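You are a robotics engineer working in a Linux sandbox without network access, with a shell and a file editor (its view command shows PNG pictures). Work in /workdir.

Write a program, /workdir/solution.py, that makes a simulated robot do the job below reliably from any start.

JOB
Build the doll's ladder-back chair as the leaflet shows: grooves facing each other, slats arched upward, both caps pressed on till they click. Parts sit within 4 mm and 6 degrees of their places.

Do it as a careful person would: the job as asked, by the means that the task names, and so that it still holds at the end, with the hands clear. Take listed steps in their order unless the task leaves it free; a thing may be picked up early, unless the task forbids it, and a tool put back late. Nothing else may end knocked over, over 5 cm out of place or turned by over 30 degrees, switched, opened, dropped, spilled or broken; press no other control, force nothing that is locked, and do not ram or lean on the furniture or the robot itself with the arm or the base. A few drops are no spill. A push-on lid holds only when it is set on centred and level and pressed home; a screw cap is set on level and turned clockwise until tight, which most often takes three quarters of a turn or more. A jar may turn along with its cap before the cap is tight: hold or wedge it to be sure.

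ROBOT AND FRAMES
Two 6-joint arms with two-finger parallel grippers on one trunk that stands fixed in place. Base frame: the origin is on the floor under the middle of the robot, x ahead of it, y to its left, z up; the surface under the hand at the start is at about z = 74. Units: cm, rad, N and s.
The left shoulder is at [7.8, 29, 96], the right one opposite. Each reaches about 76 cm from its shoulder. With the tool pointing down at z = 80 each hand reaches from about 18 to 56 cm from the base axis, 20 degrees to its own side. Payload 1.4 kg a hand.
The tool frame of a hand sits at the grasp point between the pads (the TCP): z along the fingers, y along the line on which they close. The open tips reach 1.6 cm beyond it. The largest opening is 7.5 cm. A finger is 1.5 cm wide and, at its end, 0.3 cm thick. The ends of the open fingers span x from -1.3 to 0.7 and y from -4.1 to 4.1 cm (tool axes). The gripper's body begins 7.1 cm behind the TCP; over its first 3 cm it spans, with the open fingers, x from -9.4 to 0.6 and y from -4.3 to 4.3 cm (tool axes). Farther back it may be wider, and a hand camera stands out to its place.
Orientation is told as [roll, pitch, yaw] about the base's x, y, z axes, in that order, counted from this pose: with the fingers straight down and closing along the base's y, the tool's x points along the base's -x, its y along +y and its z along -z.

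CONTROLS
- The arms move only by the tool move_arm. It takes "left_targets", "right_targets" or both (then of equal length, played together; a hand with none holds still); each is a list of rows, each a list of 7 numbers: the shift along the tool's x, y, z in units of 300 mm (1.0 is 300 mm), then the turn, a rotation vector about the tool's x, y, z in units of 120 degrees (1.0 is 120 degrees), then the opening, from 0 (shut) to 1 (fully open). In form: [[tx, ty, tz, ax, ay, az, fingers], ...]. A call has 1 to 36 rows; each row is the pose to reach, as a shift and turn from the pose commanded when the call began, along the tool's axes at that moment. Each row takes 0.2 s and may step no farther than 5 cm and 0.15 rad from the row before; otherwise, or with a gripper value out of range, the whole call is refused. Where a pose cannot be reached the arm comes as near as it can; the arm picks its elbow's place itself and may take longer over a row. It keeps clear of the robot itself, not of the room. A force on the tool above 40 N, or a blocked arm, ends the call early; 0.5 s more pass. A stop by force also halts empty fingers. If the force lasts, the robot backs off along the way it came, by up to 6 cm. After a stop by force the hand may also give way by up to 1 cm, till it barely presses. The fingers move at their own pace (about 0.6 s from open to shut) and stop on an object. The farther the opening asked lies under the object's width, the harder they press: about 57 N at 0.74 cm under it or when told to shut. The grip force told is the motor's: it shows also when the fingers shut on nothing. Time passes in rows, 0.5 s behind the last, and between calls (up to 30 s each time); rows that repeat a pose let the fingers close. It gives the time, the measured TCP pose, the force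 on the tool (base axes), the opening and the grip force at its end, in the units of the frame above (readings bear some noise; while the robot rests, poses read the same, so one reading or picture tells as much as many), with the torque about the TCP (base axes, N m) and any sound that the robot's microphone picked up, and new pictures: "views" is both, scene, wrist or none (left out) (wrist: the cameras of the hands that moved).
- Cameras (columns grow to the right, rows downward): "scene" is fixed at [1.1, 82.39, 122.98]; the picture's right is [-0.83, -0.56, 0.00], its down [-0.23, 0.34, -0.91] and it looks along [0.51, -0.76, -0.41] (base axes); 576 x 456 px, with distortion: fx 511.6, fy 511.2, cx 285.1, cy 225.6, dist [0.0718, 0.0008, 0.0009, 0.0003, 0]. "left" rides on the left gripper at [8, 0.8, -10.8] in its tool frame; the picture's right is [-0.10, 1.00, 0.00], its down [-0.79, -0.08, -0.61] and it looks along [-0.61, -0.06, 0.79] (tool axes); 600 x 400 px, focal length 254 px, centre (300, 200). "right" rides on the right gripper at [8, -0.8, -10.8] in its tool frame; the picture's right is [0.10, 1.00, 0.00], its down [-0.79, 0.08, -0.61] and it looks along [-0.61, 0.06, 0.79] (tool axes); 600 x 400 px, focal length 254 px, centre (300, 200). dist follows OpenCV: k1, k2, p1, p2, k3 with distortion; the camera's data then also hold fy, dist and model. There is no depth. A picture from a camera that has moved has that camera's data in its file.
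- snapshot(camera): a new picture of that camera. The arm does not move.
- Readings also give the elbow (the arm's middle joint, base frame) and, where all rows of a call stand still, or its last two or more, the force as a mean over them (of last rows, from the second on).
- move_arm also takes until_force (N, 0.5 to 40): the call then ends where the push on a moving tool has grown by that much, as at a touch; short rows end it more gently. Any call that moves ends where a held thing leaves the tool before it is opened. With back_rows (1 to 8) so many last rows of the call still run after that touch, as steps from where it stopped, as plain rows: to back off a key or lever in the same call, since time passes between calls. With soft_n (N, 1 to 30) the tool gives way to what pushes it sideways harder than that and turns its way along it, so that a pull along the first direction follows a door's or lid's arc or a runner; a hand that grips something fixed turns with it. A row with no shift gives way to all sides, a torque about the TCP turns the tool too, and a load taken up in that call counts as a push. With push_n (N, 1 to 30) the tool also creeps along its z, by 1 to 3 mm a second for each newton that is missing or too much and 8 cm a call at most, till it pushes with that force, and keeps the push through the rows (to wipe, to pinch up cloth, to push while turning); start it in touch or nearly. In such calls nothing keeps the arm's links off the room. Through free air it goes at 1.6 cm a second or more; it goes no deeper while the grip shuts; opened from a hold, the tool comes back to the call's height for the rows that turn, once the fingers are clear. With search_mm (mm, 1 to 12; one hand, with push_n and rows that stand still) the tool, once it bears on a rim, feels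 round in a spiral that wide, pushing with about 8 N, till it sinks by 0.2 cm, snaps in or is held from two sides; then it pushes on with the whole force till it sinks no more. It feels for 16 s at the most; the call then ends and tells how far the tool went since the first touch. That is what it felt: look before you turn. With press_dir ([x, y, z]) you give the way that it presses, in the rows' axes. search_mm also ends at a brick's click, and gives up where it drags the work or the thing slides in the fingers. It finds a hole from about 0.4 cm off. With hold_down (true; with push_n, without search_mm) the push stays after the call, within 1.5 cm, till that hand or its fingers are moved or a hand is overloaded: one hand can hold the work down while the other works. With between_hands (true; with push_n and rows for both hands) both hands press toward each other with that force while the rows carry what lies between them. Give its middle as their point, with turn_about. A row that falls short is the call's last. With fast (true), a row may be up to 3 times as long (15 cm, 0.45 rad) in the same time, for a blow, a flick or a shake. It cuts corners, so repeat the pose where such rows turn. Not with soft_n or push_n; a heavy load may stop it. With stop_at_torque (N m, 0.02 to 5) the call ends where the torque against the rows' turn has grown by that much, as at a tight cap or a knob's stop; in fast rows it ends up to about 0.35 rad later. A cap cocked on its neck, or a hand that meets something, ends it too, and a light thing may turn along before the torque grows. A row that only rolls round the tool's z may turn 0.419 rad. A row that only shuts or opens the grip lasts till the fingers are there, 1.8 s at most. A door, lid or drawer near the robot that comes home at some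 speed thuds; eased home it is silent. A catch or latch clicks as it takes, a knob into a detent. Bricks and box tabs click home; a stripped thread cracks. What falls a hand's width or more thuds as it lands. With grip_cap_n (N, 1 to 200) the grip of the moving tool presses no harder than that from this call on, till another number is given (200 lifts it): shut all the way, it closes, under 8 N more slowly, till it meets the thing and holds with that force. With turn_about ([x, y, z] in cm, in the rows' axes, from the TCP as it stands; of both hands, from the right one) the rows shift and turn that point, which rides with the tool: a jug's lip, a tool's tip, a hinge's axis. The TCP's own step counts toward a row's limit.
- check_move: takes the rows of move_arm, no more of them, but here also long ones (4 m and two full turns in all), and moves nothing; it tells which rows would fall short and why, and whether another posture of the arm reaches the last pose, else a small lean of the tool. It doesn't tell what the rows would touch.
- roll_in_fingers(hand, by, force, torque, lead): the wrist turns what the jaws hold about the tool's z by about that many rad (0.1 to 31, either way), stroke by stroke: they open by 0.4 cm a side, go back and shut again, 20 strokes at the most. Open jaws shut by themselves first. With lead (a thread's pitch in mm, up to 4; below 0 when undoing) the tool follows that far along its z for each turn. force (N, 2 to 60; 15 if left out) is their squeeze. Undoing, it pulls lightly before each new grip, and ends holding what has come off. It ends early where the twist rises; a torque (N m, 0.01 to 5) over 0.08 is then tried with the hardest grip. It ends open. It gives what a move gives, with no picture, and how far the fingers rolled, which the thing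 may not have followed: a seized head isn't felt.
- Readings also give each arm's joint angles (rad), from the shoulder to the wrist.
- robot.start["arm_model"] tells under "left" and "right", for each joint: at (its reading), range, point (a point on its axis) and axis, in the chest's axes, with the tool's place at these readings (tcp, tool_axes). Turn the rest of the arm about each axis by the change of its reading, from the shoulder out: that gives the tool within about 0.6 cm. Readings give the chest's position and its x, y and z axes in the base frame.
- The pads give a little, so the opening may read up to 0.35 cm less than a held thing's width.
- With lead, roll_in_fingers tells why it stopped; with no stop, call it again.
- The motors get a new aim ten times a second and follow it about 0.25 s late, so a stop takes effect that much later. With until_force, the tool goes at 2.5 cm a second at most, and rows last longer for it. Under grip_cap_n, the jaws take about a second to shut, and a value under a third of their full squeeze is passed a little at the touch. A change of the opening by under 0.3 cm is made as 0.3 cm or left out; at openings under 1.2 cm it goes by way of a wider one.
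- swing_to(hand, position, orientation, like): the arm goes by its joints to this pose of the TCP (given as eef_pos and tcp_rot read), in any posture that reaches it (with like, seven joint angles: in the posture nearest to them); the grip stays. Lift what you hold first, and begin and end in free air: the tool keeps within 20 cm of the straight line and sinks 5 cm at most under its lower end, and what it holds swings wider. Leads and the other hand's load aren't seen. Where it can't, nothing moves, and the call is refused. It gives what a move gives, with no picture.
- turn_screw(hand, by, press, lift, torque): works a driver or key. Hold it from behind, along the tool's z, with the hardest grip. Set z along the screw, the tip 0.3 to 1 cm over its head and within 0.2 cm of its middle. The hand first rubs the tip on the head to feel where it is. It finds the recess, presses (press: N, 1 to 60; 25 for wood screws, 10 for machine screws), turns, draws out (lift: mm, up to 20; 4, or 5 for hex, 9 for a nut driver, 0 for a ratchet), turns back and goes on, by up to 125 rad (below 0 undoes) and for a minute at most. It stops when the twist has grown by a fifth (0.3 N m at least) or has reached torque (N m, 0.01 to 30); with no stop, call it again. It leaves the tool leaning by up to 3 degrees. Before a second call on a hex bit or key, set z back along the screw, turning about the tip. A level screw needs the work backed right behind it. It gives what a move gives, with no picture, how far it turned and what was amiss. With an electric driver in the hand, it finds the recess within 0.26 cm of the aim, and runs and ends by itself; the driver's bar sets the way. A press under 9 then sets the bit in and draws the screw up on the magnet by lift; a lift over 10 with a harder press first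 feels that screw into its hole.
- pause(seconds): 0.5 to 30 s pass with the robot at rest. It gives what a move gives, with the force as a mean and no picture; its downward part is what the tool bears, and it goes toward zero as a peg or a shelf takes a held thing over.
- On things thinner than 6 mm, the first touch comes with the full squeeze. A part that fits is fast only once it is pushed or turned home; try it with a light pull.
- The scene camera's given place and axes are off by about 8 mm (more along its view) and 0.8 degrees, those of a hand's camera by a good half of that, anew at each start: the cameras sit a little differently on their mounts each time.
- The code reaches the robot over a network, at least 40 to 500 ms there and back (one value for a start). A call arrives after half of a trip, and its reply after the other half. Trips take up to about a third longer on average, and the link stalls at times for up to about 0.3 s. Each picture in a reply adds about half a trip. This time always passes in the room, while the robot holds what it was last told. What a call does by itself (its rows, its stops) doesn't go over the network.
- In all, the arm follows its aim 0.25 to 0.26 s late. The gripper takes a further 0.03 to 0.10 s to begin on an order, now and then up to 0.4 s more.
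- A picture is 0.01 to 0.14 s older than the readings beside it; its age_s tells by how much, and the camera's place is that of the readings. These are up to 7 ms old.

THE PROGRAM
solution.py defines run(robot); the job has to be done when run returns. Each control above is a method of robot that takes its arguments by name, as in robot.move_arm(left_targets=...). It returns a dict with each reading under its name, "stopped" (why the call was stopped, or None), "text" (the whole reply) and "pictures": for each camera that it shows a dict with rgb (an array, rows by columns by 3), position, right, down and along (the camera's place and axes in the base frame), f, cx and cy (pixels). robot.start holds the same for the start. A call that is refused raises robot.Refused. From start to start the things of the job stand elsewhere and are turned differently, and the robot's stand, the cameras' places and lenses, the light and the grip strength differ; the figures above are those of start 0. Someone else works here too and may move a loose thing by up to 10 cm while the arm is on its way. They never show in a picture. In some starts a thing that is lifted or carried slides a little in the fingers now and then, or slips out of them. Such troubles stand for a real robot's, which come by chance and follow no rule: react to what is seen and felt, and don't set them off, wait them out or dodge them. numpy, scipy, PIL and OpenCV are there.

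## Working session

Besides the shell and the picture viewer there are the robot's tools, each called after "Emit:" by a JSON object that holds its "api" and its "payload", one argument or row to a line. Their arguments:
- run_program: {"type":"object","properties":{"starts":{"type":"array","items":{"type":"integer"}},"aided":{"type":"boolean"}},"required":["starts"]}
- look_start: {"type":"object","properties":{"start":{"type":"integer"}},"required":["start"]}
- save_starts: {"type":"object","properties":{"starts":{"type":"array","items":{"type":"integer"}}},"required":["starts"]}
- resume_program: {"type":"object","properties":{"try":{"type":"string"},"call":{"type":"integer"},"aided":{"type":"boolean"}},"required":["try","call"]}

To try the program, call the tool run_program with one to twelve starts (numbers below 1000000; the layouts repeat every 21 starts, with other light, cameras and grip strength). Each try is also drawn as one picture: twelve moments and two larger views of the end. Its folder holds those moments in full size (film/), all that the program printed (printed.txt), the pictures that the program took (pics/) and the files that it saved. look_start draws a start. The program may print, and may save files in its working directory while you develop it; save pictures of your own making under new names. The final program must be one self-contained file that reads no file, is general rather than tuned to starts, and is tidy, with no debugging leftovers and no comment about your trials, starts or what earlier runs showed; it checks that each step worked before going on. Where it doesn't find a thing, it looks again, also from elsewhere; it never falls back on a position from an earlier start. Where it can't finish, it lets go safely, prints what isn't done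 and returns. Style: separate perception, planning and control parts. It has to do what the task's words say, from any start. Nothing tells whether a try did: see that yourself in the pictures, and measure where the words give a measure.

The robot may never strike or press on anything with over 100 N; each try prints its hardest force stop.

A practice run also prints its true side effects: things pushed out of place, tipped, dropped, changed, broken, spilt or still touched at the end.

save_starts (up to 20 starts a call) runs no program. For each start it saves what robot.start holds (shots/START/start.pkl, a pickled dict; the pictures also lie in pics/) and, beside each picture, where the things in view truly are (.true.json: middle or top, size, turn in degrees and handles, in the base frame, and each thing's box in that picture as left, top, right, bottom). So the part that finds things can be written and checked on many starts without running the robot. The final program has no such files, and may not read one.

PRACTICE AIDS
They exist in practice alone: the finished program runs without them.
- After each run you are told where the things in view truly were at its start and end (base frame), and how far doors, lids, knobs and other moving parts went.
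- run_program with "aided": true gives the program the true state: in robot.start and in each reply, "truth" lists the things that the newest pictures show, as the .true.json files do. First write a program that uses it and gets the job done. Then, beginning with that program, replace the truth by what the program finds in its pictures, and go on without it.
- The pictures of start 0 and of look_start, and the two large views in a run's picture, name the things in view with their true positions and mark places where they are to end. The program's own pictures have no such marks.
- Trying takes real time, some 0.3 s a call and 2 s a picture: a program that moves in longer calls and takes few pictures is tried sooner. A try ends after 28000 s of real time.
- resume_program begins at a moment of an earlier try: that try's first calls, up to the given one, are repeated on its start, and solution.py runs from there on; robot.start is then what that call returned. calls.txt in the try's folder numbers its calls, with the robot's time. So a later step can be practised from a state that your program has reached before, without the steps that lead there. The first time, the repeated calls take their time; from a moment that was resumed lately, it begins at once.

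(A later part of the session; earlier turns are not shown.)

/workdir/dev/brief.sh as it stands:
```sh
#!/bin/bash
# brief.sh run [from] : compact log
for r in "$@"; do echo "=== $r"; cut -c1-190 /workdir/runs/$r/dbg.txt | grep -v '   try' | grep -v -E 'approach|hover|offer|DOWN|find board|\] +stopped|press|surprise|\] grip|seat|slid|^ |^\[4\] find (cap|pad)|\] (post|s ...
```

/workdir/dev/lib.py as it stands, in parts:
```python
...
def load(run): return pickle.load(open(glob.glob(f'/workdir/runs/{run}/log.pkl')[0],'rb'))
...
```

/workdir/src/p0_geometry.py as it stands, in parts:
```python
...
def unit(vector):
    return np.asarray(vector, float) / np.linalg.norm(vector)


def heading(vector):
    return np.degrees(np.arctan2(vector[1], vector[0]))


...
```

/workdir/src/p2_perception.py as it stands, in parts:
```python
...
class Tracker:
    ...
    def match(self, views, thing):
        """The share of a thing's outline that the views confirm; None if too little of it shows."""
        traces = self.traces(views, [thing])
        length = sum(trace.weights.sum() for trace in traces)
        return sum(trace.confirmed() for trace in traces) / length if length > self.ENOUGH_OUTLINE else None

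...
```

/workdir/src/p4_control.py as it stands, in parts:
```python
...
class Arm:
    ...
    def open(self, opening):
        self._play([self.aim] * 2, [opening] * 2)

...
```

Emit:
{"api": "run_program", "payload": {
  "starts": [124,125,126,127,128,129,130,131,132,133,134,135],
  "aided": true
}}

```text
start 124: the program ran to its end; ended at 825 s after 389 calls; force stops 0; side effects: none; picture: runs/037_start124/film.png
truly, at the start (base frame, cm): doll chair frame middle [50.8, -2.5, 78.2], turned -15.0 degrees; grooved post middle [49.9, 20.5, 82.6], turned -172.0 degrees; grooved post middle [48.2, -24.6, 82.6], turned -178.0 degrees; arched slat middle [35.4, 29.5, 76.6], turned -82.0 degrees; arched slat middle [42.3, 30.5, 76.6], turned -82.0 degrees; arched slat middle [49.3, 31.5, 76.6], turned -82.0 degrees; seat pad middle [37.8, -36.8, 75.7], turned -117.0 degrees; post cap middle [33.4, 23.1, 76.0], turned -101.0 degrees; post cap middle [41.7, -19.2, 76.0], turned -169.0 degrees; parts board middle [42.4, -30.8, 75.3], turned -88.0 degrees; parts board middle [43.1, 25.5, 75.3], turned -82.0 degrees
truly, at the end (base frame, cm): doll chair frame middle [36.5, 0.6, 78.2], turned -75.0 degrees; grooved post middle [41.1, -2.5, 88.4], turned 105.0 degrees; grooved post middle [38.9, 5.6, 88.4], turned -75.0 degrees; arched slat middle [40.0, 1.5, 93.5], turned -75.0 degrees; arched slat middle [40.0, 1.5, 89.9], turned -75.0 degrees; arched slat middle [40.0, 1.6, 86.3], turned -75.0 degrees; seat pad middle [35.8, 0.4, 82.8], turned -75.0 degrees; post cap middle [38.9, 5.6, 96.7], turned -89.0 degrees; post cap middle [41.1, -2.5, 96.7], turned -144.0 degrees; parts board middle [42.9, 25.6, 75.3], turned -82.0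 degrees; parts board middle [42.4, -30.8, 75.3], turned -88.0 degrees
The chair is built.
calls 390 pics 194 wall 1977 cpu 281

start 125: the program ran to its end; ended at 864 s after 384 calls; force stops 0; side effects: none; picture: runs/037_start125/film.png
truly, at the start (base frame, cm): doll chair frame middle [49.9, 9.8, 78.2], turned 96.0 degrees; grooved post middle [54.5, 32.1, 82.6], turned -169.0 degrees; grooved post middle [50.8, -14.0, 82.6], turned 175.0 degrees; arched slat middle [39.7, 40.6, 76.6], turned -79.0 degrees; arched slat middle [46.6, 41.8, 76.6], turned -79.0 degrees; arched slat middle [53.4, 43.1, 76.6], turned -79.0 degrees; seat pad middle [46.4, -20.6, 75.7], turned 26.0 degrees; post cap middle [38.6, 47.3, 76.0], turned -171.0 degrees; post cap middle [33.2, -11.6, 76.0], turned -171.0 degrees; parts board middle [44.3, -19.5, 75.3], turned -95.0 degrees; parts board middle [47.5, 36.9, 75.3], turned -79.0 degrees
truly, at the end (base frame, cm): doll chair frame middle [36.3, 2.4, 78.2], turned -73.0 degrees; grooved post middle [41.0, -0.6, 88.4], turned 107.0 degrees; grooved post middle [38.5, 7.4, 88.4], turned -73.0 degrees; arched slat middle [39.7, 3.5, 93.5], turned 107.0 degrees; arched slat middle [39.7, 3.4, 89.9], turned 107.0 degrees; arched slat middle [39.7, 3.4, 86.3], turned 107.0 degrees; seat pad middle [35.5, 2.1, 82.8], turned 107.0 degrees; post cap middle [41.0, -0.6, 96.7], turned 135.0 degrees; post cap middle [38.5, 7.4, 96.7], turned -138.0 degrees; parts board middle [44.2, -19.5, 75.3], turned -94.0 degrees; parts board middle [47.3, 36.9, 75.3], turned -80.0 degrees
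The chair is built.
calls 385 pics 186 wall 2076 cpu 283

start 126: the program ran to its end; ended at 904 s after 374 calls; force stops 0; side effects: none; picture: runs/037_start126/film.png
truly, at the start (base frame, cm): doll chair frame middle [51.3, 9.6, 78.2], turned 40.0 degrees; grooved post middle [52.6, 34.6, 82.6], turned 176.0 degrees; grooved post middle [52.1, -18.8, 82.6], turned 167.0 degrees; arched slat middle [40.4, 46.5, 76.6], turned -94.0 degrees; arched slat middle [47.3, 46.0, 76.6], turned -94.0 degrees; arched slat middle [54.3, 45.5, 76.6], turned -94.0 degrees; seat pad middle [46.9, -26.3, 75.7], turned 148.0 degrees; post cap middle [30.9, 40.5, 75.2], turned 72.0 degrees; post cap middle [35.0, -18.3, 76.0], turned -107.0 degrees; parts board middle [47.0, 41.0, 75.3], turned -94.0 degrees; parts board middle [44.9, -23.3, 75.3], turned -103.0 degrees
truly, at the end (base frame, cm): doll chair frame middle [36.6, 1.5, 78.2], turned -73.0 degrees; grooved post middle [41.3, -1.4, 88.4], turned 108.0 degrees; grooved post middle [38.7, 6.6, 88.4], turned -73.0 degrees; arched slat middle [40.0, 2.6, 93.5], turned 108.0 degrees; arched slat middle [40.0, 2.6, 89.9], turned 108.0 degrees; arched slat middle [40.0, 2.6, 86.3], turned 107.0 degrees; seat pad middle [35.8, 1.3, 82.8], turned -72.0 degrees; post cap middle [38.7, 6.6, 96.7], turned -25.0 degrees; post cap middle [41.3, -1.4, 96.7], turned -98.0 degrees; parts board middle [44.8, -23.2, 75.3], turned -103.0 degrees; parts board middle [46.8, 41.0, 75.3], turned -94.0 degrees
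The chair is built.
calls 375 pics 179 wall 2112 cpu 286

start 127: the program ran to its end; ended at 925 s after 395 calls; force stops 0; side effects: none; picture: runs/037_start127/film.png
truly, at the start (base frame, cm): doll chair frame middle [55.8, -8.5, 78.2], turned 169.0 degrees; grooved post middle [58.6, 20.3, 82.6], turned -168.0 degrees; grooved post middle [54.5, -28.4, 82.6], turned 173.0 degrees; arched slat middle [43.6, 28.4, 76.6], turned -78.0 degrees; arched slat middle [50.5, 29.8, 76.6], turned -78.0 degrees; arched slat middle [57.3, 31.3, 76.6], turned -78.0 degrees; seat pad middle [46.8, -33.4, 75.7], turned 7.0 degrees; post cap middle [48.8, 22.1, 76.0], turned -105.0 degrees; post cap middle [37.7, -41.0, 76.0], turned -172.0 degrees; parts board middle [47.8, -33.6, 75.3], turned -97.0 degrees; parts board middle [51.5, 24.9, 75.3], turned -78.0 degrees
truly, at the end (base frame, cm): doll chair frame middle [36.9, -0.7, 78.2], turned -76.0 degrees; grooved post middle [41.4, -3.9, 88.4], turned 104.0 degrees; grooved post middle [39.4, 4.3, 88.4], turned -76.0 degrees; arched slat middle [40.4, 0.2, 93.5], turned -76.0 degrees; arched slat middle [40.4, 0.2, 89.9], turned -76.0 degrees; arched slat middle [40.4, 0.2, 86.3], turned -76.0 degrees; seat pad middle [36.2, -0.9, 82.8], turned 104.0 degrees; post cap middle [39.4, 4.3, 96.7], turned -144.0 degrees; post cap middle [41.4, -3.9, 96.7], turned -111.0 degrees; parts board middle [47.7, -33.5, 75.3], turned -97.0 degrees; parts board middle [51.3, 24.9, 75.3], turned -78.0 degrees
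Setback: the pad has slipped out.
The chair is built.
calls 396 pics 190 wall 2149 cpu 283

start 128: the program ran to its end; ended at 868 s after 391 calls; force stops 0; side effects: none; picture: runs/037_start128/film.png
truly, at the start (base frame, cm): doll chair frame middle [54.8, -4.0, 78.2], turned -132.0 degrees; grooved post middle [55.6, 25.7, 82.6], turned -175.0 degrees; grooved post middle [57.4, -22.3, 82.6], turned 176.0 degrees; arched slat middle [41.8, 35.6, 76.6], turned -85.0 degrees; arched slat middle [48.8, 36.2, 76.6], turned -85.0 degrees; arched slat middle [55.7, 36.7, 76.6], turned -85.0 degrees; seat pad middle [53.2, -37.1, 75.7], turned 151.0 degrees; post cap middle [43.8, 42.2, 76.0], turned 157.0 degrees; post cap middle [42.7, -28.7, 76.0], turned 58.0 degrees; parts board middle [51.0, -27.9, 75.3], turned -94.0 degrees; parts board middle [49.2, 31.2, 75.3], turned -85.0 degrees
truly, at the end (base frame, cm): doll chair frame middle [36.2, 0.7, 78.2], turned -74.0 degrees; grooved post middle [40.8, -2.4, 88.4], turned 106.0 degrees; grooved post middle [38.5, 5.7, 88.4], turned -74.0 degrees; arched slat middle [39.7, 1.7, 93.5], turned 106.0 degrees; arched slat middle [39.7, 1.6, 89.9], turned 106.0 degrees; arched slat middle [39.7, 1.6, 86.3], turned 106.0 degrees; seat pad middle [35.5, 0.4, 82.8], turned -74.0 degrees; post cap middle [38.5, 5.7, 96.7], turned 104.0 degrees; post cap middle [40.8, -2.4, 96.7], turned 104.0 degrees; parts board middle [49.1, 31.2, 75.3], turned -86.0 degrees; parts board middle [51.0, -27.9, 75.3], turned -94.0 degrees
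Setback: the frame has slipped out.
The chair is built.
calls 392 pics 186 wall 2118 cpu 323

start 129: the program ran to its end; ended at 1071 s after 443 calls; force stops 0; side effects: none; picture: runs/037_start129/film.png
truly, at the start (base frame, cm): doll chair frame middle [57.1, 4.9, 78.2], turned 105.0 degrees; grooved post middle [51.6, 31.4, 82.6], turned -171.0 degrees; grooved post middle [54.7, -13.9, 82.6], turned 176.0 degrees; arched slat middle [37.0, 40.2, 76.6], turned -81.0 degrees; arched slat middle [43.9, 41.3, 76.6], turned -81.0 degrees; arched slat middle [50.8, 42.5, 76.6], turned -81.0 degrees; seat pad middle [43.1, -26.8, 75.7], turned 120.0 degrees; post cap middle [29.2, 46.8, 74.9], turned 91.0 degrees; post cap middle [42.4, -9.1, 76.0], turned 174.0 degrees; parts board middle [48.3, -19.5, 75.3], turned -94.0 degrees; parts board middle [44.7, 36.4, 75.3], turned -81.0 degrees
truly, at the end (base frame, cm): doll chair frame middle [36.5, 2.1, 78.2], turned -71.0 degrees; grooved post middle [41.3, -0.7, 88.4], turned 109.0 degrees; grooved post middle [38.5, 7.2, 88.4], turned -72.0 degrees; arched slat middle [39.9, 3.3, 93.5], turned 109.0 degrees; arched slat middle [39.9, 3.3, 89.9], turned 109.0 degrees; arched slat middle [39.9, 3.2, 86.3], turned 109.0 degrees; seat pad middle [35.8, 1.8, 82.8], turned -71.0 degrees; post cap middle [38.5, 7.2, 96.7], turned 133.0 degrees; post cap middle [41.3, -0.7, 96.7], turned -158.0 degrees; parts board middle [44.6, 36.4, 75.3], turned -81.0 degrees; parts board middle [48.2, -19.5, 75.3], turned -94.0 degrees
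Setback: the cap has yet to be pressed home.
The chair is built.
calls 444 pics 202 wall 2327 cpu 346

start 130: the program ran to its end; ended at 822 s after 388 calls; force stops 0; side effects: none; picture: runs/037_start130/film.png
truly, at the start (base frame, cm): doll chair frame middle [51.2, 9.1, 78.2], turned -10.0 degrees; grooved post middle [51.2, 35.6, 82.6], turned -164.0 degrees; grooved post middle [52.3, -15.1, 82.6], turned -178.0 degrees; arched slat middle [35.6, 42.4, 76.6], turned -74.0 degrees; arched slat middle [42.3, 44.4, 76.6], turned -74.0 degrees; arched slat middle [49.1, 46.4, 76.6], turned -74.0 degrees; seat pad middle [42.5, -21.5, 75.7], turned -68.0 degrees; post cap middle [46.3, 30.3, 76.0], turned 1.0 degrees; post cap middle [56.8, -23.9, 76.0], turned -150.0 degrees; parts board middle [46.5, -21.3, 75.3], turned -88.0 degrees; parts board middle [43.8, 39.6, 75.3], turned -74.0 degrees
truly, at the end (base frame, cm): doll chair frame middle [36.4, 0.9, 78.2], turned -71.0 degrees; grooved post middle [41.2, -1.9, 88.4], turned 108.0 degrees; grooved post middle [38.5, 6.1, 88.4], turned -71.0 degrees; arched slat middle [39.8, 2.1, 93.5], turned 108.0 degrees; arched slat middle [39.8, 2.1, 89.9], turned 108.0 degrees; arched slat middle [39.8, 2.1, 86.3], turned 108.0 degrees; seat pad middle [35.7, 0.7, 82.8], turned 109.0 degrees; post cap middle [38.5, 6.1, 96.7], turned -30.0 degrees; post cap middle [41.2, -1.9, 96.7], turned -128.0 degrees; parts board middle [46.4, -21.3, 75.3], turned -88.0 degrees; parts board middle [43.6, 39.6, 75.3], turned -74.0 degrees
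The chair is built.
calls 389 pics 190 wall 1971 cpu 265

start 131: the program ran to its end; ended at 949 s after 503 calls; force stops 0; side effects: none; picture: runs/037_start131/film.png
truly, at the start (base frame, cm): doll chair frame middle [52.9, -2.6, 78.2], turned 23.0 degrees; grooved post middle [53.2, 26.7, 82.6], turned -180.0 degrees; grooved post middle [53.3, -20.5, 82.6], turned -179.0 degrees; arched slat middle [40.1, 37.6, 76.6], turned -90.0 degrees; arched slat middle [47.1, 37.7, 76.6], turned -90.0 degrees; arched slat middle [54.1, 37.7, 76.6], turned -90.0 degrees; seat pad middle [47.5, -36.3, 75.7], turned 21.0 degrees; post cap middle [50.5, 33.7, 76.0], turned 51.0 degrees; post cap middle [57.9, -33.6, 76.0], turned -165.0 degrees; parts board middle [47.4, -26.5, 75.3], turned -89.0 degrees; parts board middle [47.1, 32.7, 75.3], turned -90.0 degrees
truly, at the end (base frame, cm): doll chair frame middle [36.3, 1.1, 78.2], turned -74.0 degrees; grooved post middle [40.9, -1.9, 88.4], turned 106.0 degrees; grooved post middle [38.6, 6.2, 88.4], turned -74.0 degrees; arched slat middle [39.7, 2.1, 93.5], turned 106.0 degrees; arched slat middle [39.7, 2.1, 89.9], turned 106.0 degrees; arched slat middle [39.7, 2.1, 86.3], turned 106.0 degrees; seat pad middle [35.5, 0.9, 82.8], turned 106.0 degrees; post cap middle [38.6, 6.2, 96.7], turned 14.0 degrees; post cap middle [40.9, -1.9, 96.7], turned -122.0 degrees; parts board middle [47.4, -26.5, 75.3], turned -89.0 degrees; parts board middle [47.0, 32.7, 75.3], turned -90.0 degrees
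The chair is built.
calls 504 pics 265 wall 2362 cpu 322

start 132: the program ran to its end; ended at 1012 s after 413 calls; force stops 0; side effects: none; picture: runs/037_start132/film.png
truly, at the start (base frame, cm): doll chair frame middle [55.0, 12.2, 78.2], turned -96.0 degrees; grooved post middle [52.1, 31.9, 82.6], turned -180.0 degrees; grooved post middle [52.0, -13.0, 82.6], turned -178.0 degrees; arched slat middle [39.1, 42.8, 76.6], turned -90.0 degrees; arched slat middle [46.1, 42.8, 76.6], turned -90.0 degrees; arched slat middle [53.1, 42.9, 76.6], turned -90.0 degrees; seat pad middle [42.2, -30.3, 75.7], turned -115.0 degrees; post cap middle [30.6, 37.3, 75.2], turned 114.0 degrees; post cap middle [36.4, -17.9, 76.0], turned -48.0 degrees; parts board middle [46.2, -19.2, 75.3], turned -88.0 degrees; parts board middle [46.1, 37.8, 75.3], turned -90.0 degrees
truly, at the end (base frame, cm): doll chair frame middle [36.4, 1.7, 78.2], turned -73.0 degrees; grooved post middle [41.1, -1.3, 88.4], turned 106.0 degrees; grooved post middle [38.7, 6.7, 88.4], turned -74.0 degrees; arched slat middle [39.9, 2.7, 93.5], turned 107.0 degrees; arched slat middle [39.9, 2.7, 89.9], turned 107.0 degrees; arched slat middle [39.9, 2.7, 86.3], turned 107.0 degrees; seat pad middle [35.8, 1.4, 82.8], turned -74.0 degrees; post cap middle [38.7, 6.7, 96.7], turned 0.0 degrees; post cap middle [41.1, -1.3, 96.7], turned -27.0 degrees; parts board middle [46.0, -19.2, 75.3], turned -88.0 degrees; parts board middle [46.0, 37.8, 75.3], turned -90.0 degrees
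The chair is built.
calls 414 pics 206 wall 2218 cpu 297

start 133: the program ran to its end; ended at 960 s after 383 calls; force stops 0; side effects: none; picture: runs/037_start133/film.png
truly, at the start (base frame, cm): doll chair frame middle [49.6, -8.5, 78.2], turned 87.0 degrees; grooved post middle [52.3, 20.5, 82.6], turned 179.0 degrees; grooved post middle [53.5, -27.1, 82.6], turned 166.0 degrees; arched slat middle [39.4, 31.7, 76.6], turned -91.0 degrees; arched slat middle [46.4, 31.6, 76.6], turned -91.0 degrees; arched slat middle [53.4, 31.5, 76.6], turned -91.0 degrees; seat pad middle [46.3, -41.1, 75.7], turned 131.0 degrees; post cap middle [48.1, 24.2, 76.0], turned 60.0 degrees; post cap middle [58.8, -22.9, 76.0], turned 156.0 degrees; parts board middle [46.4, 26.6, 75.3], turned -91.0 degrees; parts board middle [46.2, -31.4, 75.3], turned -104.0 degrees
truly, at the end (base frame, cm): doll chair frame middle [36.6, 0.4, 78.2], turned -73.0 degrees; grooved post middle [41.3, -2.5, 88.4], turned 107.0 degrees; grooved post middle [38.8, 5.5, 88.4], turned -73.0 degrees; arched slat middle [40.0, 1.5, 93.5], turned 107.0 degrees; arched slat middle [40.0, 1.5, 89.9], turned 107.0 degrees; arched slat middle [40.0, 1.5, 86.3], turned 107.0 degrees; seat pad middle [35.9, 0.2, 82.8], turned -73.0 degrees; post cap middle [38.8, 5.5, 96.7], turned 40.0 degrees; post cap middle [41.3, -2.5, 96.7], turned -174.0 degrees; parts board middle [46.2, -31.4, 75.3], turned -104.0 degrees; parts board middle [46.3, 26.6, 75.3], turned -91.0 degrees
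The chair is built.
calls 384 pics 184 wall 2157 cpu 289

start 134: the program ran to its end; ended at 1049 s after 413 calls; force stops 0; side effects: none; picture: runs/037_start134/film.png
truly, at the start (base frame, cm): doll chair frame middle [55.1, 0.7, 78.2], turned -72.0 degrees; grooved post middle [50.6, 26.9, 82.6], turned 176.0 degrees; grooved post middle [51.1, -21.4, 82.6], turned -179.0 degrees; arched slat middle [38.5, 38.8, 76.6], turned -94.0 degrees; arched slat middle [45.5, 38.3, 76.6], turned -94.0 degrees; arched slat middle [52.5, 37.7, 76.6], turned -94.0 degrees; seat pad middle [44.7, -35.2, 75.7], turned 147.0 degrees; post cap middle [61.2, 25.2, 75.2], turned -12.0 degrees; post cap middle [34.3, -21.1, 76.0], turned -127.0 degrees; parts board middle [45.2, -27.4, 75.3], turned -89.0 degrees; parts board middle [45.1, 33.3, 75.3], turned -94.0 degrees
truly, at the end (base frame, cm): doll chair frame middle [35.6, 0.0, 78.2], turned -77.0 degrees; grooved post middle [40.0, -3.2, 88.4], turned 103.0 degrees; grooved post middle [38.2, 4.9, 88.4], turned -77.0 degrees; arched slat middle [39.1, 0.8, 93.5], turned 103.0 degrees; arched slat middle [39.1, 0.8, 89.9], turned 103.0 degrees; arched slat middle [39.1, 0.9, 86.3], turned 103.0 degrees; seat pad middle [34.9, -0.1, 82.8], turned -77.0 degrees; post cap middle [38.2, 4.9, 96.7], turned -51.0 degrees; post cap middle [40.0, -3.2, 96.7], turned -128.0 degrees; parts board middle [45.1, -27.4, 75.3], turned -89.0 degrees; parts board middle [44.9, 33.3, 75.3], turned -94.0 degrees
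The chair is built.
calls 414 pics 200 wall 2588 cpu 475

start 135: the program ran to its end; ended at 1015 s after 452 calls; force stops 1, the hardest at 40 N; side effects: none; picture: runs/037_start135/film.png
truly, at the start (base frame, cm): doll chair frame middle [50.6, -7.1, 78.2], turned -100.0 degrees; grooved post middle [52.0, 22.0, 82.6], turned -176.0 degrees; grooved post middle [53.7, -25.1, 82.6], turned 171.0 degrees; arched slat middle [38.3, 32.1, 76.6], turned -86.0 degrees; arched slat middle [45.3, 32.6, 76.6], turned -86.0 degrees; arched slat middle [52.3, 33.0, 76.6], turned -86.0 degrees; seat pad middle [43.3, -39.3, 75.7], turned -100.0 degrees; post cap middle [57.1, 32.7, 76.0], turned -130.0 degrees; post cap middle [40.7, -28.6, 76.0], turned -124.0 degrees; parts board middle [46.8, -30.1, 75.3], turned -99.0 degrees; parts board middle [45.6, 27.6, 75.3], turned -86.0 degrees
truly, at the end (base frame, cm): doll chair frame middle [36.7, 0.7, 78.2], turned -73.0 degrees; grooved post middle [41.4, -2.3, 88.4], turned 107.0 degrees; grooved post middle [39.0, 5.8, 88.4], turned -73.0 degrees; arched slat middle [40.1, 1.8, 93.5], turned 107.0 degrees; arched slat middle [40.2, 1.8, 89.9], turned 107.0 degrees; arched slat middle [40.2, 1.7, 86.3], turned 106.0 degrees; seat pad middle [36.0, 0.5, 82.8], turned 107.0 degrees; post cap middle [39.0, 5.8, 96.7], turned -167.0 degrees; post cap middle [41.4, -2.3, 96.7], turned -76.0 degrees; parts board middle [45.6, 27.6, 75.3], turned -87.0 degrees; parts board middle [46.8, -30.1, 75.3], turned -99.0 degrees
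Setback: stopped in row 5 (left hand): the force on the tool passed its limit at 40 N (the readings are from after the stop); the commanded pose is now the measured one.
Setback: the pad has slipped out.
Setback: the left hand has no free way.
The chair is built.
calls 453 pics 210 wall 2335 cpu 367
```

```bash
cd /workdir; grep -n 'TROUBLE' runs/037_start135/dbg.txt | cut -c1-100; grep -B14 -A12 'passed its limit' runs/037_start135/dbg.txt | grep -v '   try' | cut -c1-150 | head -50; echo; dev/brief.sh 037_start131 | tail -50 | cut -c1-100; grep -c 'DOWN' runs/037_start1*/dbg.txt | tr '\n' ' '
```

```text
82:[171] TROUBLE stopped in row 5 (left hand): the force on the tool passed its limit at 40 N (the r
167:[383] TROUBLE the pad has slipped out 
179:[391] TROUBLE the left hand has no free way 
[130] view right 31.21 far 23 off 25 seat 1.0
[134] offer [-0.37  0.3   1.02] [  1.52  -0.     2.71 170.85  -0.02 -56.54] frR75 poR81 poR79 frL81 poL78 poL82 slR69 boR77 boR80 paR64 boL76 leL77 sl
[137] offer [-0.01  0.17  1.01] frR76 poR82 poR80 frL81 poL76 poL82 slR68 slL70
[140] hover [-0.05 -0.05  0.41] [-0.13  0.07 -0.11] slL69
[143] DOWN [-0.02 -0.02 -0.46] [ 0.6 -0.8  0.8] slR68
[146] DOWN [-0.04 -0.06 -0.52] [ 1.1  0.  -0.1] slR70
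[149] slid 1.0 [-0.09 -0.13 -1.05] 0.33 -0.12 [ 1.1 -0.7  0.7]
[152] slid 2.9 [-0.   -0.06 -2.56] 0.3 -0.05 [1.1 0.5 1.7]
[155] slid 4.79 [ 0.05 -0.01 -3.98] 0.26 -0.04 [0.  0.4 0.7]
[159] view right 30.84 far 23 off 2 seat 0.8
[163] sits slat 0.07 0.47 0.35 frR78 poR82 poR78 frL67 poL71 poL72 slL69 slL68 boL70 boR79 leR80 boL75 paR65 leL78 paL56 caR78 boR79 caL72 caL68
[163] slat left [   0.44   -0.      3.45 -171.19    0.     55.62] 0.0
[166] approach slat [-2.23 -0.39 -3.29  1.31  0.68 -1.2 ] slL78 slL67 boL67 caL66
[168] approach slat [-0.05  0.07  0.07  0.34 -0.01 -0.1 ] slL71 slL67 boL68 caL67
[170]     stopped in row 5 (left hand): the force on the tool passed its limit at 40 N (the readings are from after the stop); the commanded pose is n
[171] TROUBLE stopped in row 5 (left hand): the force on the tool passed its limit at 40 N (the readings are from after the stop); the commanded pose 
[180] view right 22.36 far 17 off 1 seat 0.7
[181] view left 34.05 far 29 off 5 seat 1.0
[184] inspect [('po', 77), ('po', 75), ('sl', 78)]
[184] sits post 0.04 0.76 False frR77 poR81 poR80 slR79 frL70 poL74 poL70 slL71 slL77 slL73 boL71 slR70 slR67 boR75 leR78 boL77 paL62 leL75 caL72 caL7
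[184] sits post 0.06 0.25 False frR77 poR81 poR80 slR79 frL70 poL74 poL70 slL71 slL77 slL73 boL71 slR70 slR67 boR75 leR78 boL77 paL62 leL75 caL72 caL7
[184] sits slat 0.31 1.12 0.35 frR77 poR81 poR80 slR79 frL70 poL74 poL70 slL71 slL77 slL73 boL71 slR70 slR67 boR75 leR78 boL77 paL62 leL75 caL72 caL74
[184] slat left [   0.44   -0.      3.45 -171.19    0.     55.62] 0.0
[188] approach slat [-1.81  0.07 -2.38 -0.32  0.26 -0.28] slL71 slL66 boL67 caL64
[190] approach slat [-0.06  0.07 -0.06  0.09  0.08 -0.17] slL71 slL68 boL65 caL69
[192] grip 0.37 [-0.3  0.1 -0.2]
[195] gauge [0.65 0.64]
[198] gauge [0.78 0.66 0.52]

=== 037_start131
[4] find leaflet False [ 7.29  0.   12.94] 0.0 0.0
[4] find frame True [52.8  -2.72 78.25] 23.08 0.0
[8] find leaflet True [71.83  1.57 87.23] -1.53 0.71
[8] shove right [-4.43 -1.25  9.72] -94.18 [37.  1.]
[11] astray ['frame']
[11] found otherwise frame [51.93  4.47 78.25] 0.0
[12] shove left [-0.55  3.26  9.72] -94.54 [37.  1.]
[37] gauge [0.83 0.78 0.74 0.64 0.68 0.65 0.65 0.58]
[39] gauge [0.83 0.78 0.75 0.65 0.59 0.51 0.53 0.45]
[71] shallow [-0.04 -0.01  0.02] [-0.9 -1.1 -0.5]
[82] sits post 0.03 0.46 False
[92] gauge [0.85 0.82 0.77 0.68 0.7  0.68 0.63 0.62]
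[94] gauge [0.86 0.8  0.8  0.73 0.65 0.64 0.6  0.55]
[125] sits post 0.05 0.52 False
[138] gauge [0.62 0.63]
[141] gauge [0.71 0.63 0.59]
[175] sits slat 0.06 0.22 0.33
[185] gauge [0.62 0.52]
[188] gauge [0.7  0.64 0.58]
[306] sits slat 0.03 1.35 0.35
[316] gauge [0.73 0.7 ]
[319] gauge [0.77 0.72 0.6 ]
[374] sits slat 0.04 1.11 0.36
[384] gauge [0.89 0.84]
[386] gauge [0.9  0.85 0.64]
[407]     heard: snap
[422] gauge [0.83 0.79 0.78]
[424] gauge [0.86 0.78 0.5 ]
[451]     heard: snap
[470] gauge [0.7]
[472] gauge [0.69 0.57]
[489] pull [ 0.05  0.01 -0.53] 0.19
[497] sits pad 0.09 0.45 False
[501] inspect [('po', 72), ('po', 69), ('sl', 68), ('sl', 67), ('sl', 70), ('ca', 55), ('ca', 62), (
[501] sits post 0.12 0.56 False
[501] sits post 0.08 0.45 False
[501] sits slat 0.1 2.13 0.32
[501] sits slat 0.09 1.24 0.35
[501] sits slat 0.1 0.34 0.33
[501] sits pad 0.1 1.03 False
runs/037_start124/dbg.txt:14 runs/037_start125/dbg.txt:14 runs/037_start126/dbg.txt:12 runs/037_start127/dbg.txt:13 runs/037_start128/dbg.txt:12 runs/037_start129/dbg.txt:13 runs/037_start130/dbg.txt:16 runs/037_start131/dbg.txt:26 runs/037_start132/dbg.txt:17 runs/037_start133/dbg.txt:14 runs/037_start134/dbg.txt:13 runs/037_start135/dbg.txt:14 
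```

```bash
cd /workdir/dev; python - <<'E'
from lib import *
log=load('037_start135')
for i in list(range(167,173))+[191,192]:
    l=log[i]; r=l['r']
    if l['name']=='move_arm': print(i,l['stack'][-5:-2],r['time_s'],r['left_eef_pos'],r['left_contact_force'],r['left_wrist_torque'],r['left_width'],r['left_grasp_force'],r['left_joint angles'],np.array(l['kw']['left_targets'])[:,6]*7.5 if i==170 else '')
    else: print(i,[(t['centre'],t['tilt']) for t in r['truth'] if 'slat' in t['name']])
print(log[170]['r']['text'][:600])
E
sed -n '/^\[188\] gauge/,/^\[306\]/p' ../runs/037_start131/dbg.txt | cut -c1-90 | head -40; sed -n 160,185p ../runs/037_start135/dbg.txt | cut -c1-130
```

```text
167 ['pick', 'approach', 'settle'] 372.6 [44.86, 32.04, 78.45] [-2.1, 0.9, -0.1] [-0.01, -0.01, 0.01] 2.57 0.1 [0.105, 0.716, 0.0, 1.686, 0.846, 2.19, 1.719] 
168 [([38.2, 32.2, 76.6], 0), ([45.2, 32.6, 76.6], 0), ([40.2, 1.7, 86.3], 0)]
169 ['take', 'pick', 'glide'] 374.5 [44.59, 31.96, 77.96] [-1.2, -0.2, 0.4] [-0.01, 0.03, 0.03] 2.57 0.3 [0.108, 0.73, 0.0, 1.686, 0.846, 2.19, 1.721] 
170 ['take', 'pick', 'grip'] 377.1 [45.04, 32.1, 78.04] [-0.5, 0.8, 1.1] [0.01, 0.03, -0.01] 0.36 53.0 [0.108, 0.735, 0.0, 1.676, 0.843, 2.201, 1.723] [2.  1.5 1.  0.5 0.  0. ]
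171 ['pick', 'grip', 'open'] 378.4 [44.94, 32.07, 78.06] [-0.5, 0.4, -0.6] [-0.01, 0.02, 0.02] 2.57 0.1 [0.11, 0.735, 0.0, 1.676, 0.848, 2.201, 1.724] 
172 ['rest', 'travel', 'follow'] 381.3 [44.97, 32.07, 78.05] [-0.3, 0.4, 0.5] [0.0, 0.02, 0.01] 2.57 0.0 [0.108, 0.735, 0.0, 1.676, 0.846, 2.201, 1.724] 
191 ['take', 'pick', 'glide'] 427.1 [44.98, 31.98, 78.05] [0.1, 0.6, 0.5] [0.04, -0.01, -0.01] 2.6 0.0 [0.105, 0.733, 0.0, 1.676, 0.845, 2.189, 1.717] 
192 ['take', 'pick', 'grip'] 430.0 [45.02, 31.97, 77.85] [-0.3, 0.1, -0.2] [0.01, -0.08, 0.03] 0.37 52.6 [0.106, 0.738, 0.0, 1.674, 0.841, 2.19, 1.717] 
time_s: 377.1
left_eef_pos: [45.04, 32.1, 78.04]
left_tcp_rot: [0.026, -0.639, 1.57]
left_contact_force: [-0.5, 0.8, 1.1]
left_mean force: [-1.15, 0.34, 0.51]
left_wrist_torque: [0.01, 0.03, -0.01]
left_width: 0.36
left_grasp_force: 53.0
left_joint angles: [0.108, 0.735, 0.0, 1.676, 0.843, 2.201, 1.723]
left_elbow: [25.6, 27.92, 115.6]
right_eef_pos: [30.8, -9.66, 92.37]
right_tcp_rot: [-0.007, -0.71, -0.372]
right_contact_force: [0.2, 0.0, 0.5]
right_mean force: [0.42, 0.81, 0.12]
right_wrist_torque: [0.0, -0.01, 0.04]
right_width: 0.0
right_grasp_force: 36.0
right_joint angles: [0.915, 0.052
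[188] gauge [0.7  0.64 0.58]
[189] view right 30.5 far 20 off 37 seat 1.0
[193] offer [-0.13  0.18  1.29] [  1.68   0.01   2.76 170.94  -0.04 -56.02] frR70 poR72 po
[196] offer [-0.01  0.05  1.05] frR69 poR74 poR77 slR64 frL82 poL80 poL81 slL49 slR75 slL7
[199] hover [-0.04 -0.    0.54] [-0.16 -0.1  -0.05] slR66
[202] DOWN [ 0.01  0.01 -0.24] [ 0.9 -0.5  0.8] slR65
[205] DOWN [ 0.05  0.02 -0.48] [ 0.3 -0.5 -0.1] slR65
[208] slid 1.0 [-0.    0.02 -0.96] 0.14 -0.12 [ 1.  -0.3 -0.3]
[211] slid 2.99 [-0.03  0.02 -2.76] 0.18 -0.12 [ 1.5 -0.5  0.6]
[214] slid 4.97 [ 0.07  0.08 -4.18] 0.14 -0.1 [-0.8  0.4  0.2]
[220] hover [-0.02  0.19  0.63] [-0.44 -0.02 -0.1 ] slR65
[223] DOWN [-0.05  0.03 -0.51] [ 0.8 -0.8 -0.1] slR68
[226] DOWN [-0.02 -0.03 -0.65] [ 1.9 -0.7  0.2] slR67
[229] slid 1.0 [-0.09  0.03 -1.03] 0.19 -0.15 [ 1.2 -0.8  0.1]
[232] slid 2.99 [ 0.    0.05 -2.62] 0.16 -0.08 [0.8 0.3 0.8]
[235] slid 4.97 [ 0.02  0.04 -4.29] 0.17 -0.08 [ 0.5  0.3 -0.1]
[241] hover [0.01 0.05 0.5 ] [-0.08  0.15 -0.16] slR66
[244] DOWN [-0.03  0.03 -0.55] [1.3 0.9 0.6] slR65
[247] DOWN [ 0.01  0.01 -0.34] [ 0.2 -1.   0.1] slR66
[250] slid 1.0 [ 0.02  0.03 -1.08] 0.12 -0.1 [ 0.  -0.5 -0.2]
[253] slid 2.99 [ 0.07  0.05 -2.7 ] 0.08 -0.11 [ 0.5 -0.8  0.7]
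[256] slid 4.97 [ 0.02  0.09 -4.27] 0.18 -0.17 [ 0.6 -0.7 -0.1]
[262] hover [-0.05  0.2   0.4 ] [ 0.01  0.24 -0.3 ] slR67
[265] DOWN [-0.05  0.05 -0.52] [ 0.3 -0.5  0.3] slR65
[268] DOWN [ 0.02 -0.03 -0.65] [ 0.3 -0.2  0.8] slR65
[271] slid 1.0 [-0.09  0.   -1.13] 0.19 -0.18 [ 1.3 -0.8 -0.2]
[274] slid 2.99 [-0.07  0.04 -2.69] 0.23 -0.12 [ 0.4 -1.   0.3]
[277] slid 4.97 [-0.01  0.1  -4.02] 0.16 -0.06 [-0.3 -0.6  0.3]
[283] hover [-0.07  0.05  0.34] [-0.08  0.27 -0.15] slR66
[286] DOWN [-0.05  0.07 -0.45] [ 1.4 -0.5  0.3] slR66
[289] DOWN [ 0.03 -0.04 -0.57] [ 0.2  1.1 -0.1] slR67
[292] slid 1.0 [ 0.05  0.02 -1.07] 0.06 -0.05 [ 0.7 -0.9  0.7]
[295] slid 2.99 [-0.04  0.06 -2.78] 0.17 -0.09 [ 1.2 -1.3  0.5]
[298] slid 4.97 [-0.04  0.06 -4.28] 0.21 -0.06 [0.6 0.  0.5]
[302] view right 31.3 far 23 off 3 seat 0.8
[306] sits slat 0.03 1.35 0.35 frR72 poR72 poR75 slR67 frL68 poL69 poL70 slL60 slL70 boL75
[369] pad right [   0.28   -0.      2.73 -179.32    0.     15.69] 0.0
[373] approach pad [-0.21  0.27 -2.77 -1.77 -0.45  0.14] paR62 boR81
[375] approach pad [-0.05  0.15 -0.06 -0.2  -0.26 -0.3 ] paR61 boR80
[377] approach pad [-0.15 -0.11  0.12  0.12  0.34  0.31] paR61 boR80
[379] grip 5.51 [-0.2 -1.2  1.5]
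[382] gauge [0.71]
[383]     heard: thud | stopped in row 20 (right hand): the held thing left the tool; the commanded pose is now the measured one
[383] TROUBLE the pad has slipped out 
[389]    try pad 0 0.4 [35.98  0.53 83.02] 4.61 False False
[389]    try pad 0.82 0.56 [ 35.25 -25.44  75.64] 0.0 False False
[389]    try pad 0.47 0.42 [ 35.21 -36.16  75.63] 0.0 False False
[389]    try pad 0.31 0.34 [ 38.35 -19.19  75.64] 0.0 False False
[389]    try pad 0 0.4 [35.98  0.52 83.02] 4.6 False False
[389]    try pad 0.82 0.56 [ 35.25 -25.44  75.64] 0.0 False False
[389]    try pad 0.53 0.46 [34.69 34.83 75.63] 0.0 False False
[389]    try pad 0.49 0.37 [53.8  34.   75.63] 0.0 False False
[389]    try pad 0.47 0.42 [ 35.21 -36.17  75.63] 0.0 False False
[389]    try pad 0.43 0.35 [55.09 62.28 74.84] 0.0 False False
[389] find pad False [ 35.15 -23.72  90.25] 166.36 3.34
[391] TROUBLE the left hand has no free way 
[396]    try pad 0 0.44 [35.99  0.53 82.77] 0.15 False False
[396]    try pad 0.82 0.59 [ 35.25 -25.42  75.64] 0.0 False False
[396]    try pad 0.47 0.43 [ 35.21 -36.19  75.63] 0.0 False False
[396]    try pad 0 0.44 [35.99  0.53 82.77] 0.15 False False
[396]    try pad 0.82 0.58 [ 35.25 -25.42  75.64] 0.0 False False
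[396]    try pad 0.47 0.42 [ 35.21 -36.19  75.63] 0.0 False False
```

```bash
cd /workdir/dev; python - <<'E'
from lib import *
import re
vals=[]
for f in sorted(glob.glob('../runs/02[13]_*/dbg.txt')+glob.glob('../runs/037_*/dbg.txt')):
    L=[l for l in open(f) if '] slid' in l]
    for l in L[2::3]:
        m=re.match(r'\[(\d+)\] slid \S+ \[(.*?)\] (\S+)',l); vals.append((float(m[3]),f.split('/')[2],int(m[1]),m[2]))
vals.sort(); print(len(vals),[v[0] for v in vals[:40]])
logs={}
for b,run,i,off in vals[:16]:
    log=logs.get(run) or load(run); logs={run:log}
    tr={}
    for l in log[i-1:i+1]:
        for t in l['r'].get('truth',[]):
            if t['centre'][2]>85 and t['name']!='leaflet': tr[t['name'][-4:],round(t['centre'][1]),round(t['centre'][2])]=t
    P=[np.array(t['centre']) for k,t in tr.items() if k[0]=='post']; S=max([t for k,t in tr.items() if k[0]=='slat'],key=lambda t:t['centre'][2])
    u=unit(P[0]-P[1]); d=S['centre']-(P[0]+P[1])/2
    print(b,run,i,off,'span %.2f'%np.linalg.norm(P[0]-P[1]),[t['tilt'] for k,t in tr.items() if k[0]=='post'],'along %.2f across %.2f'%(d[:2]@u[:2],np.cross(u,d)[2]),'yaw',round((S['yaw']-heading(u)+90)%180-90,1),S['tilt'])
E
```

```text
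104 [-0.04, 0.02, 0.03, 0.04, 0.05, 0.05, 0.06, 0.06, 0.07, 0.07, 0.1, 0.13, 0.14, 0.15, 0.16, 0.16, 0.16, 0.17, 0.17, 0.18, 0.18, 0.19, 0.19, 0.19, 0.21, 0.21, 0.21, 0.21, 0.22, 0.22, 0.23, 0.23, 0.24, 0.24, 0.24, 0.24, 0.24, 0.24, 0.24, 0.24]
-0.04 021_start48 457  0.27  0.02 -3.26 span 8.63 [2, 0] along 0.27 across -0.17 yaw -0.4 2
0.02 021_start48 583  0.21  0.1  -3.23 span 8.55 [2, 1] along 0.18 across -0.14 yaw 0.2 2
0.03 021_start48 508  0.18  0.11 -3.24 span 8.54 [2, 1] along 0.22 across -0.16 yaw -1.5 2
0.04 021_start48 637  0.19  0.06 -3.42 span 8.55 [2, 1] along 0.28 across -0.15 yaw -0.8 2
0.05 021_start53 277  0.15  0.05 -4.32 span 8.54 [2, 1, 1] along 0.16 across -0.15 yaw -0.3 2
0.05 021_start54 364  0.27 -0.03 -3.53 span 8.54 [2, 1] along 0.19 across -0.06 yaw -0.3 1
0.06 021_start48 274  0.21  0.   -4.1  span 8.52 [2, 0] along 0.18 across -0.10 yaw -0.7 2
0.06 021_start54 286  0.28 -0.01 -3.24 span 8.57 [2, 1] along 0.18 across -0.11 yaw -1.0 1
0.07 021_start48 724  0.16  0.05 -3.39 span 8.52 [2, 1] along 0.18 across -0.13 yaw -0.5 2
0.07 021_start53 229  0.15  0.06 -4.51 span 8.60 [2, 1] along 0.16 across -0.16 yaw -0.6 1
0.1 021_start50 226  0.23  0.07 -4.28 span 8.46 [1, 0] along 0.18 across -0.10 yaw -0.4 2
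0.13 023_start66 258  0.09 -0.01 -3.13 span 8.63 [1, 3] along -0.05 across -0.14 yaw 0.8 3
0.14 037_start131 214  0.07  0.08 -4.18 span 8.57 [2, 1] along 0.18 across -0.11 yaw -1.0 2
0.15 021_start50 327  0.17  0.05 -3.33 span 8.46 [1, 1] along 0.18 across -0.10 yaw -0.4 2
0.16 021_start51 199  0.17  0.   -4.41 span 8.51 [1, 1] along 0.14 across -0.05 yaw 0.2 1
0.16 023_start71 323  0.12  0.05 -3.94 span 8.57 [1, 0] along 0.18 across -0.11 yaw -1.0 2
```

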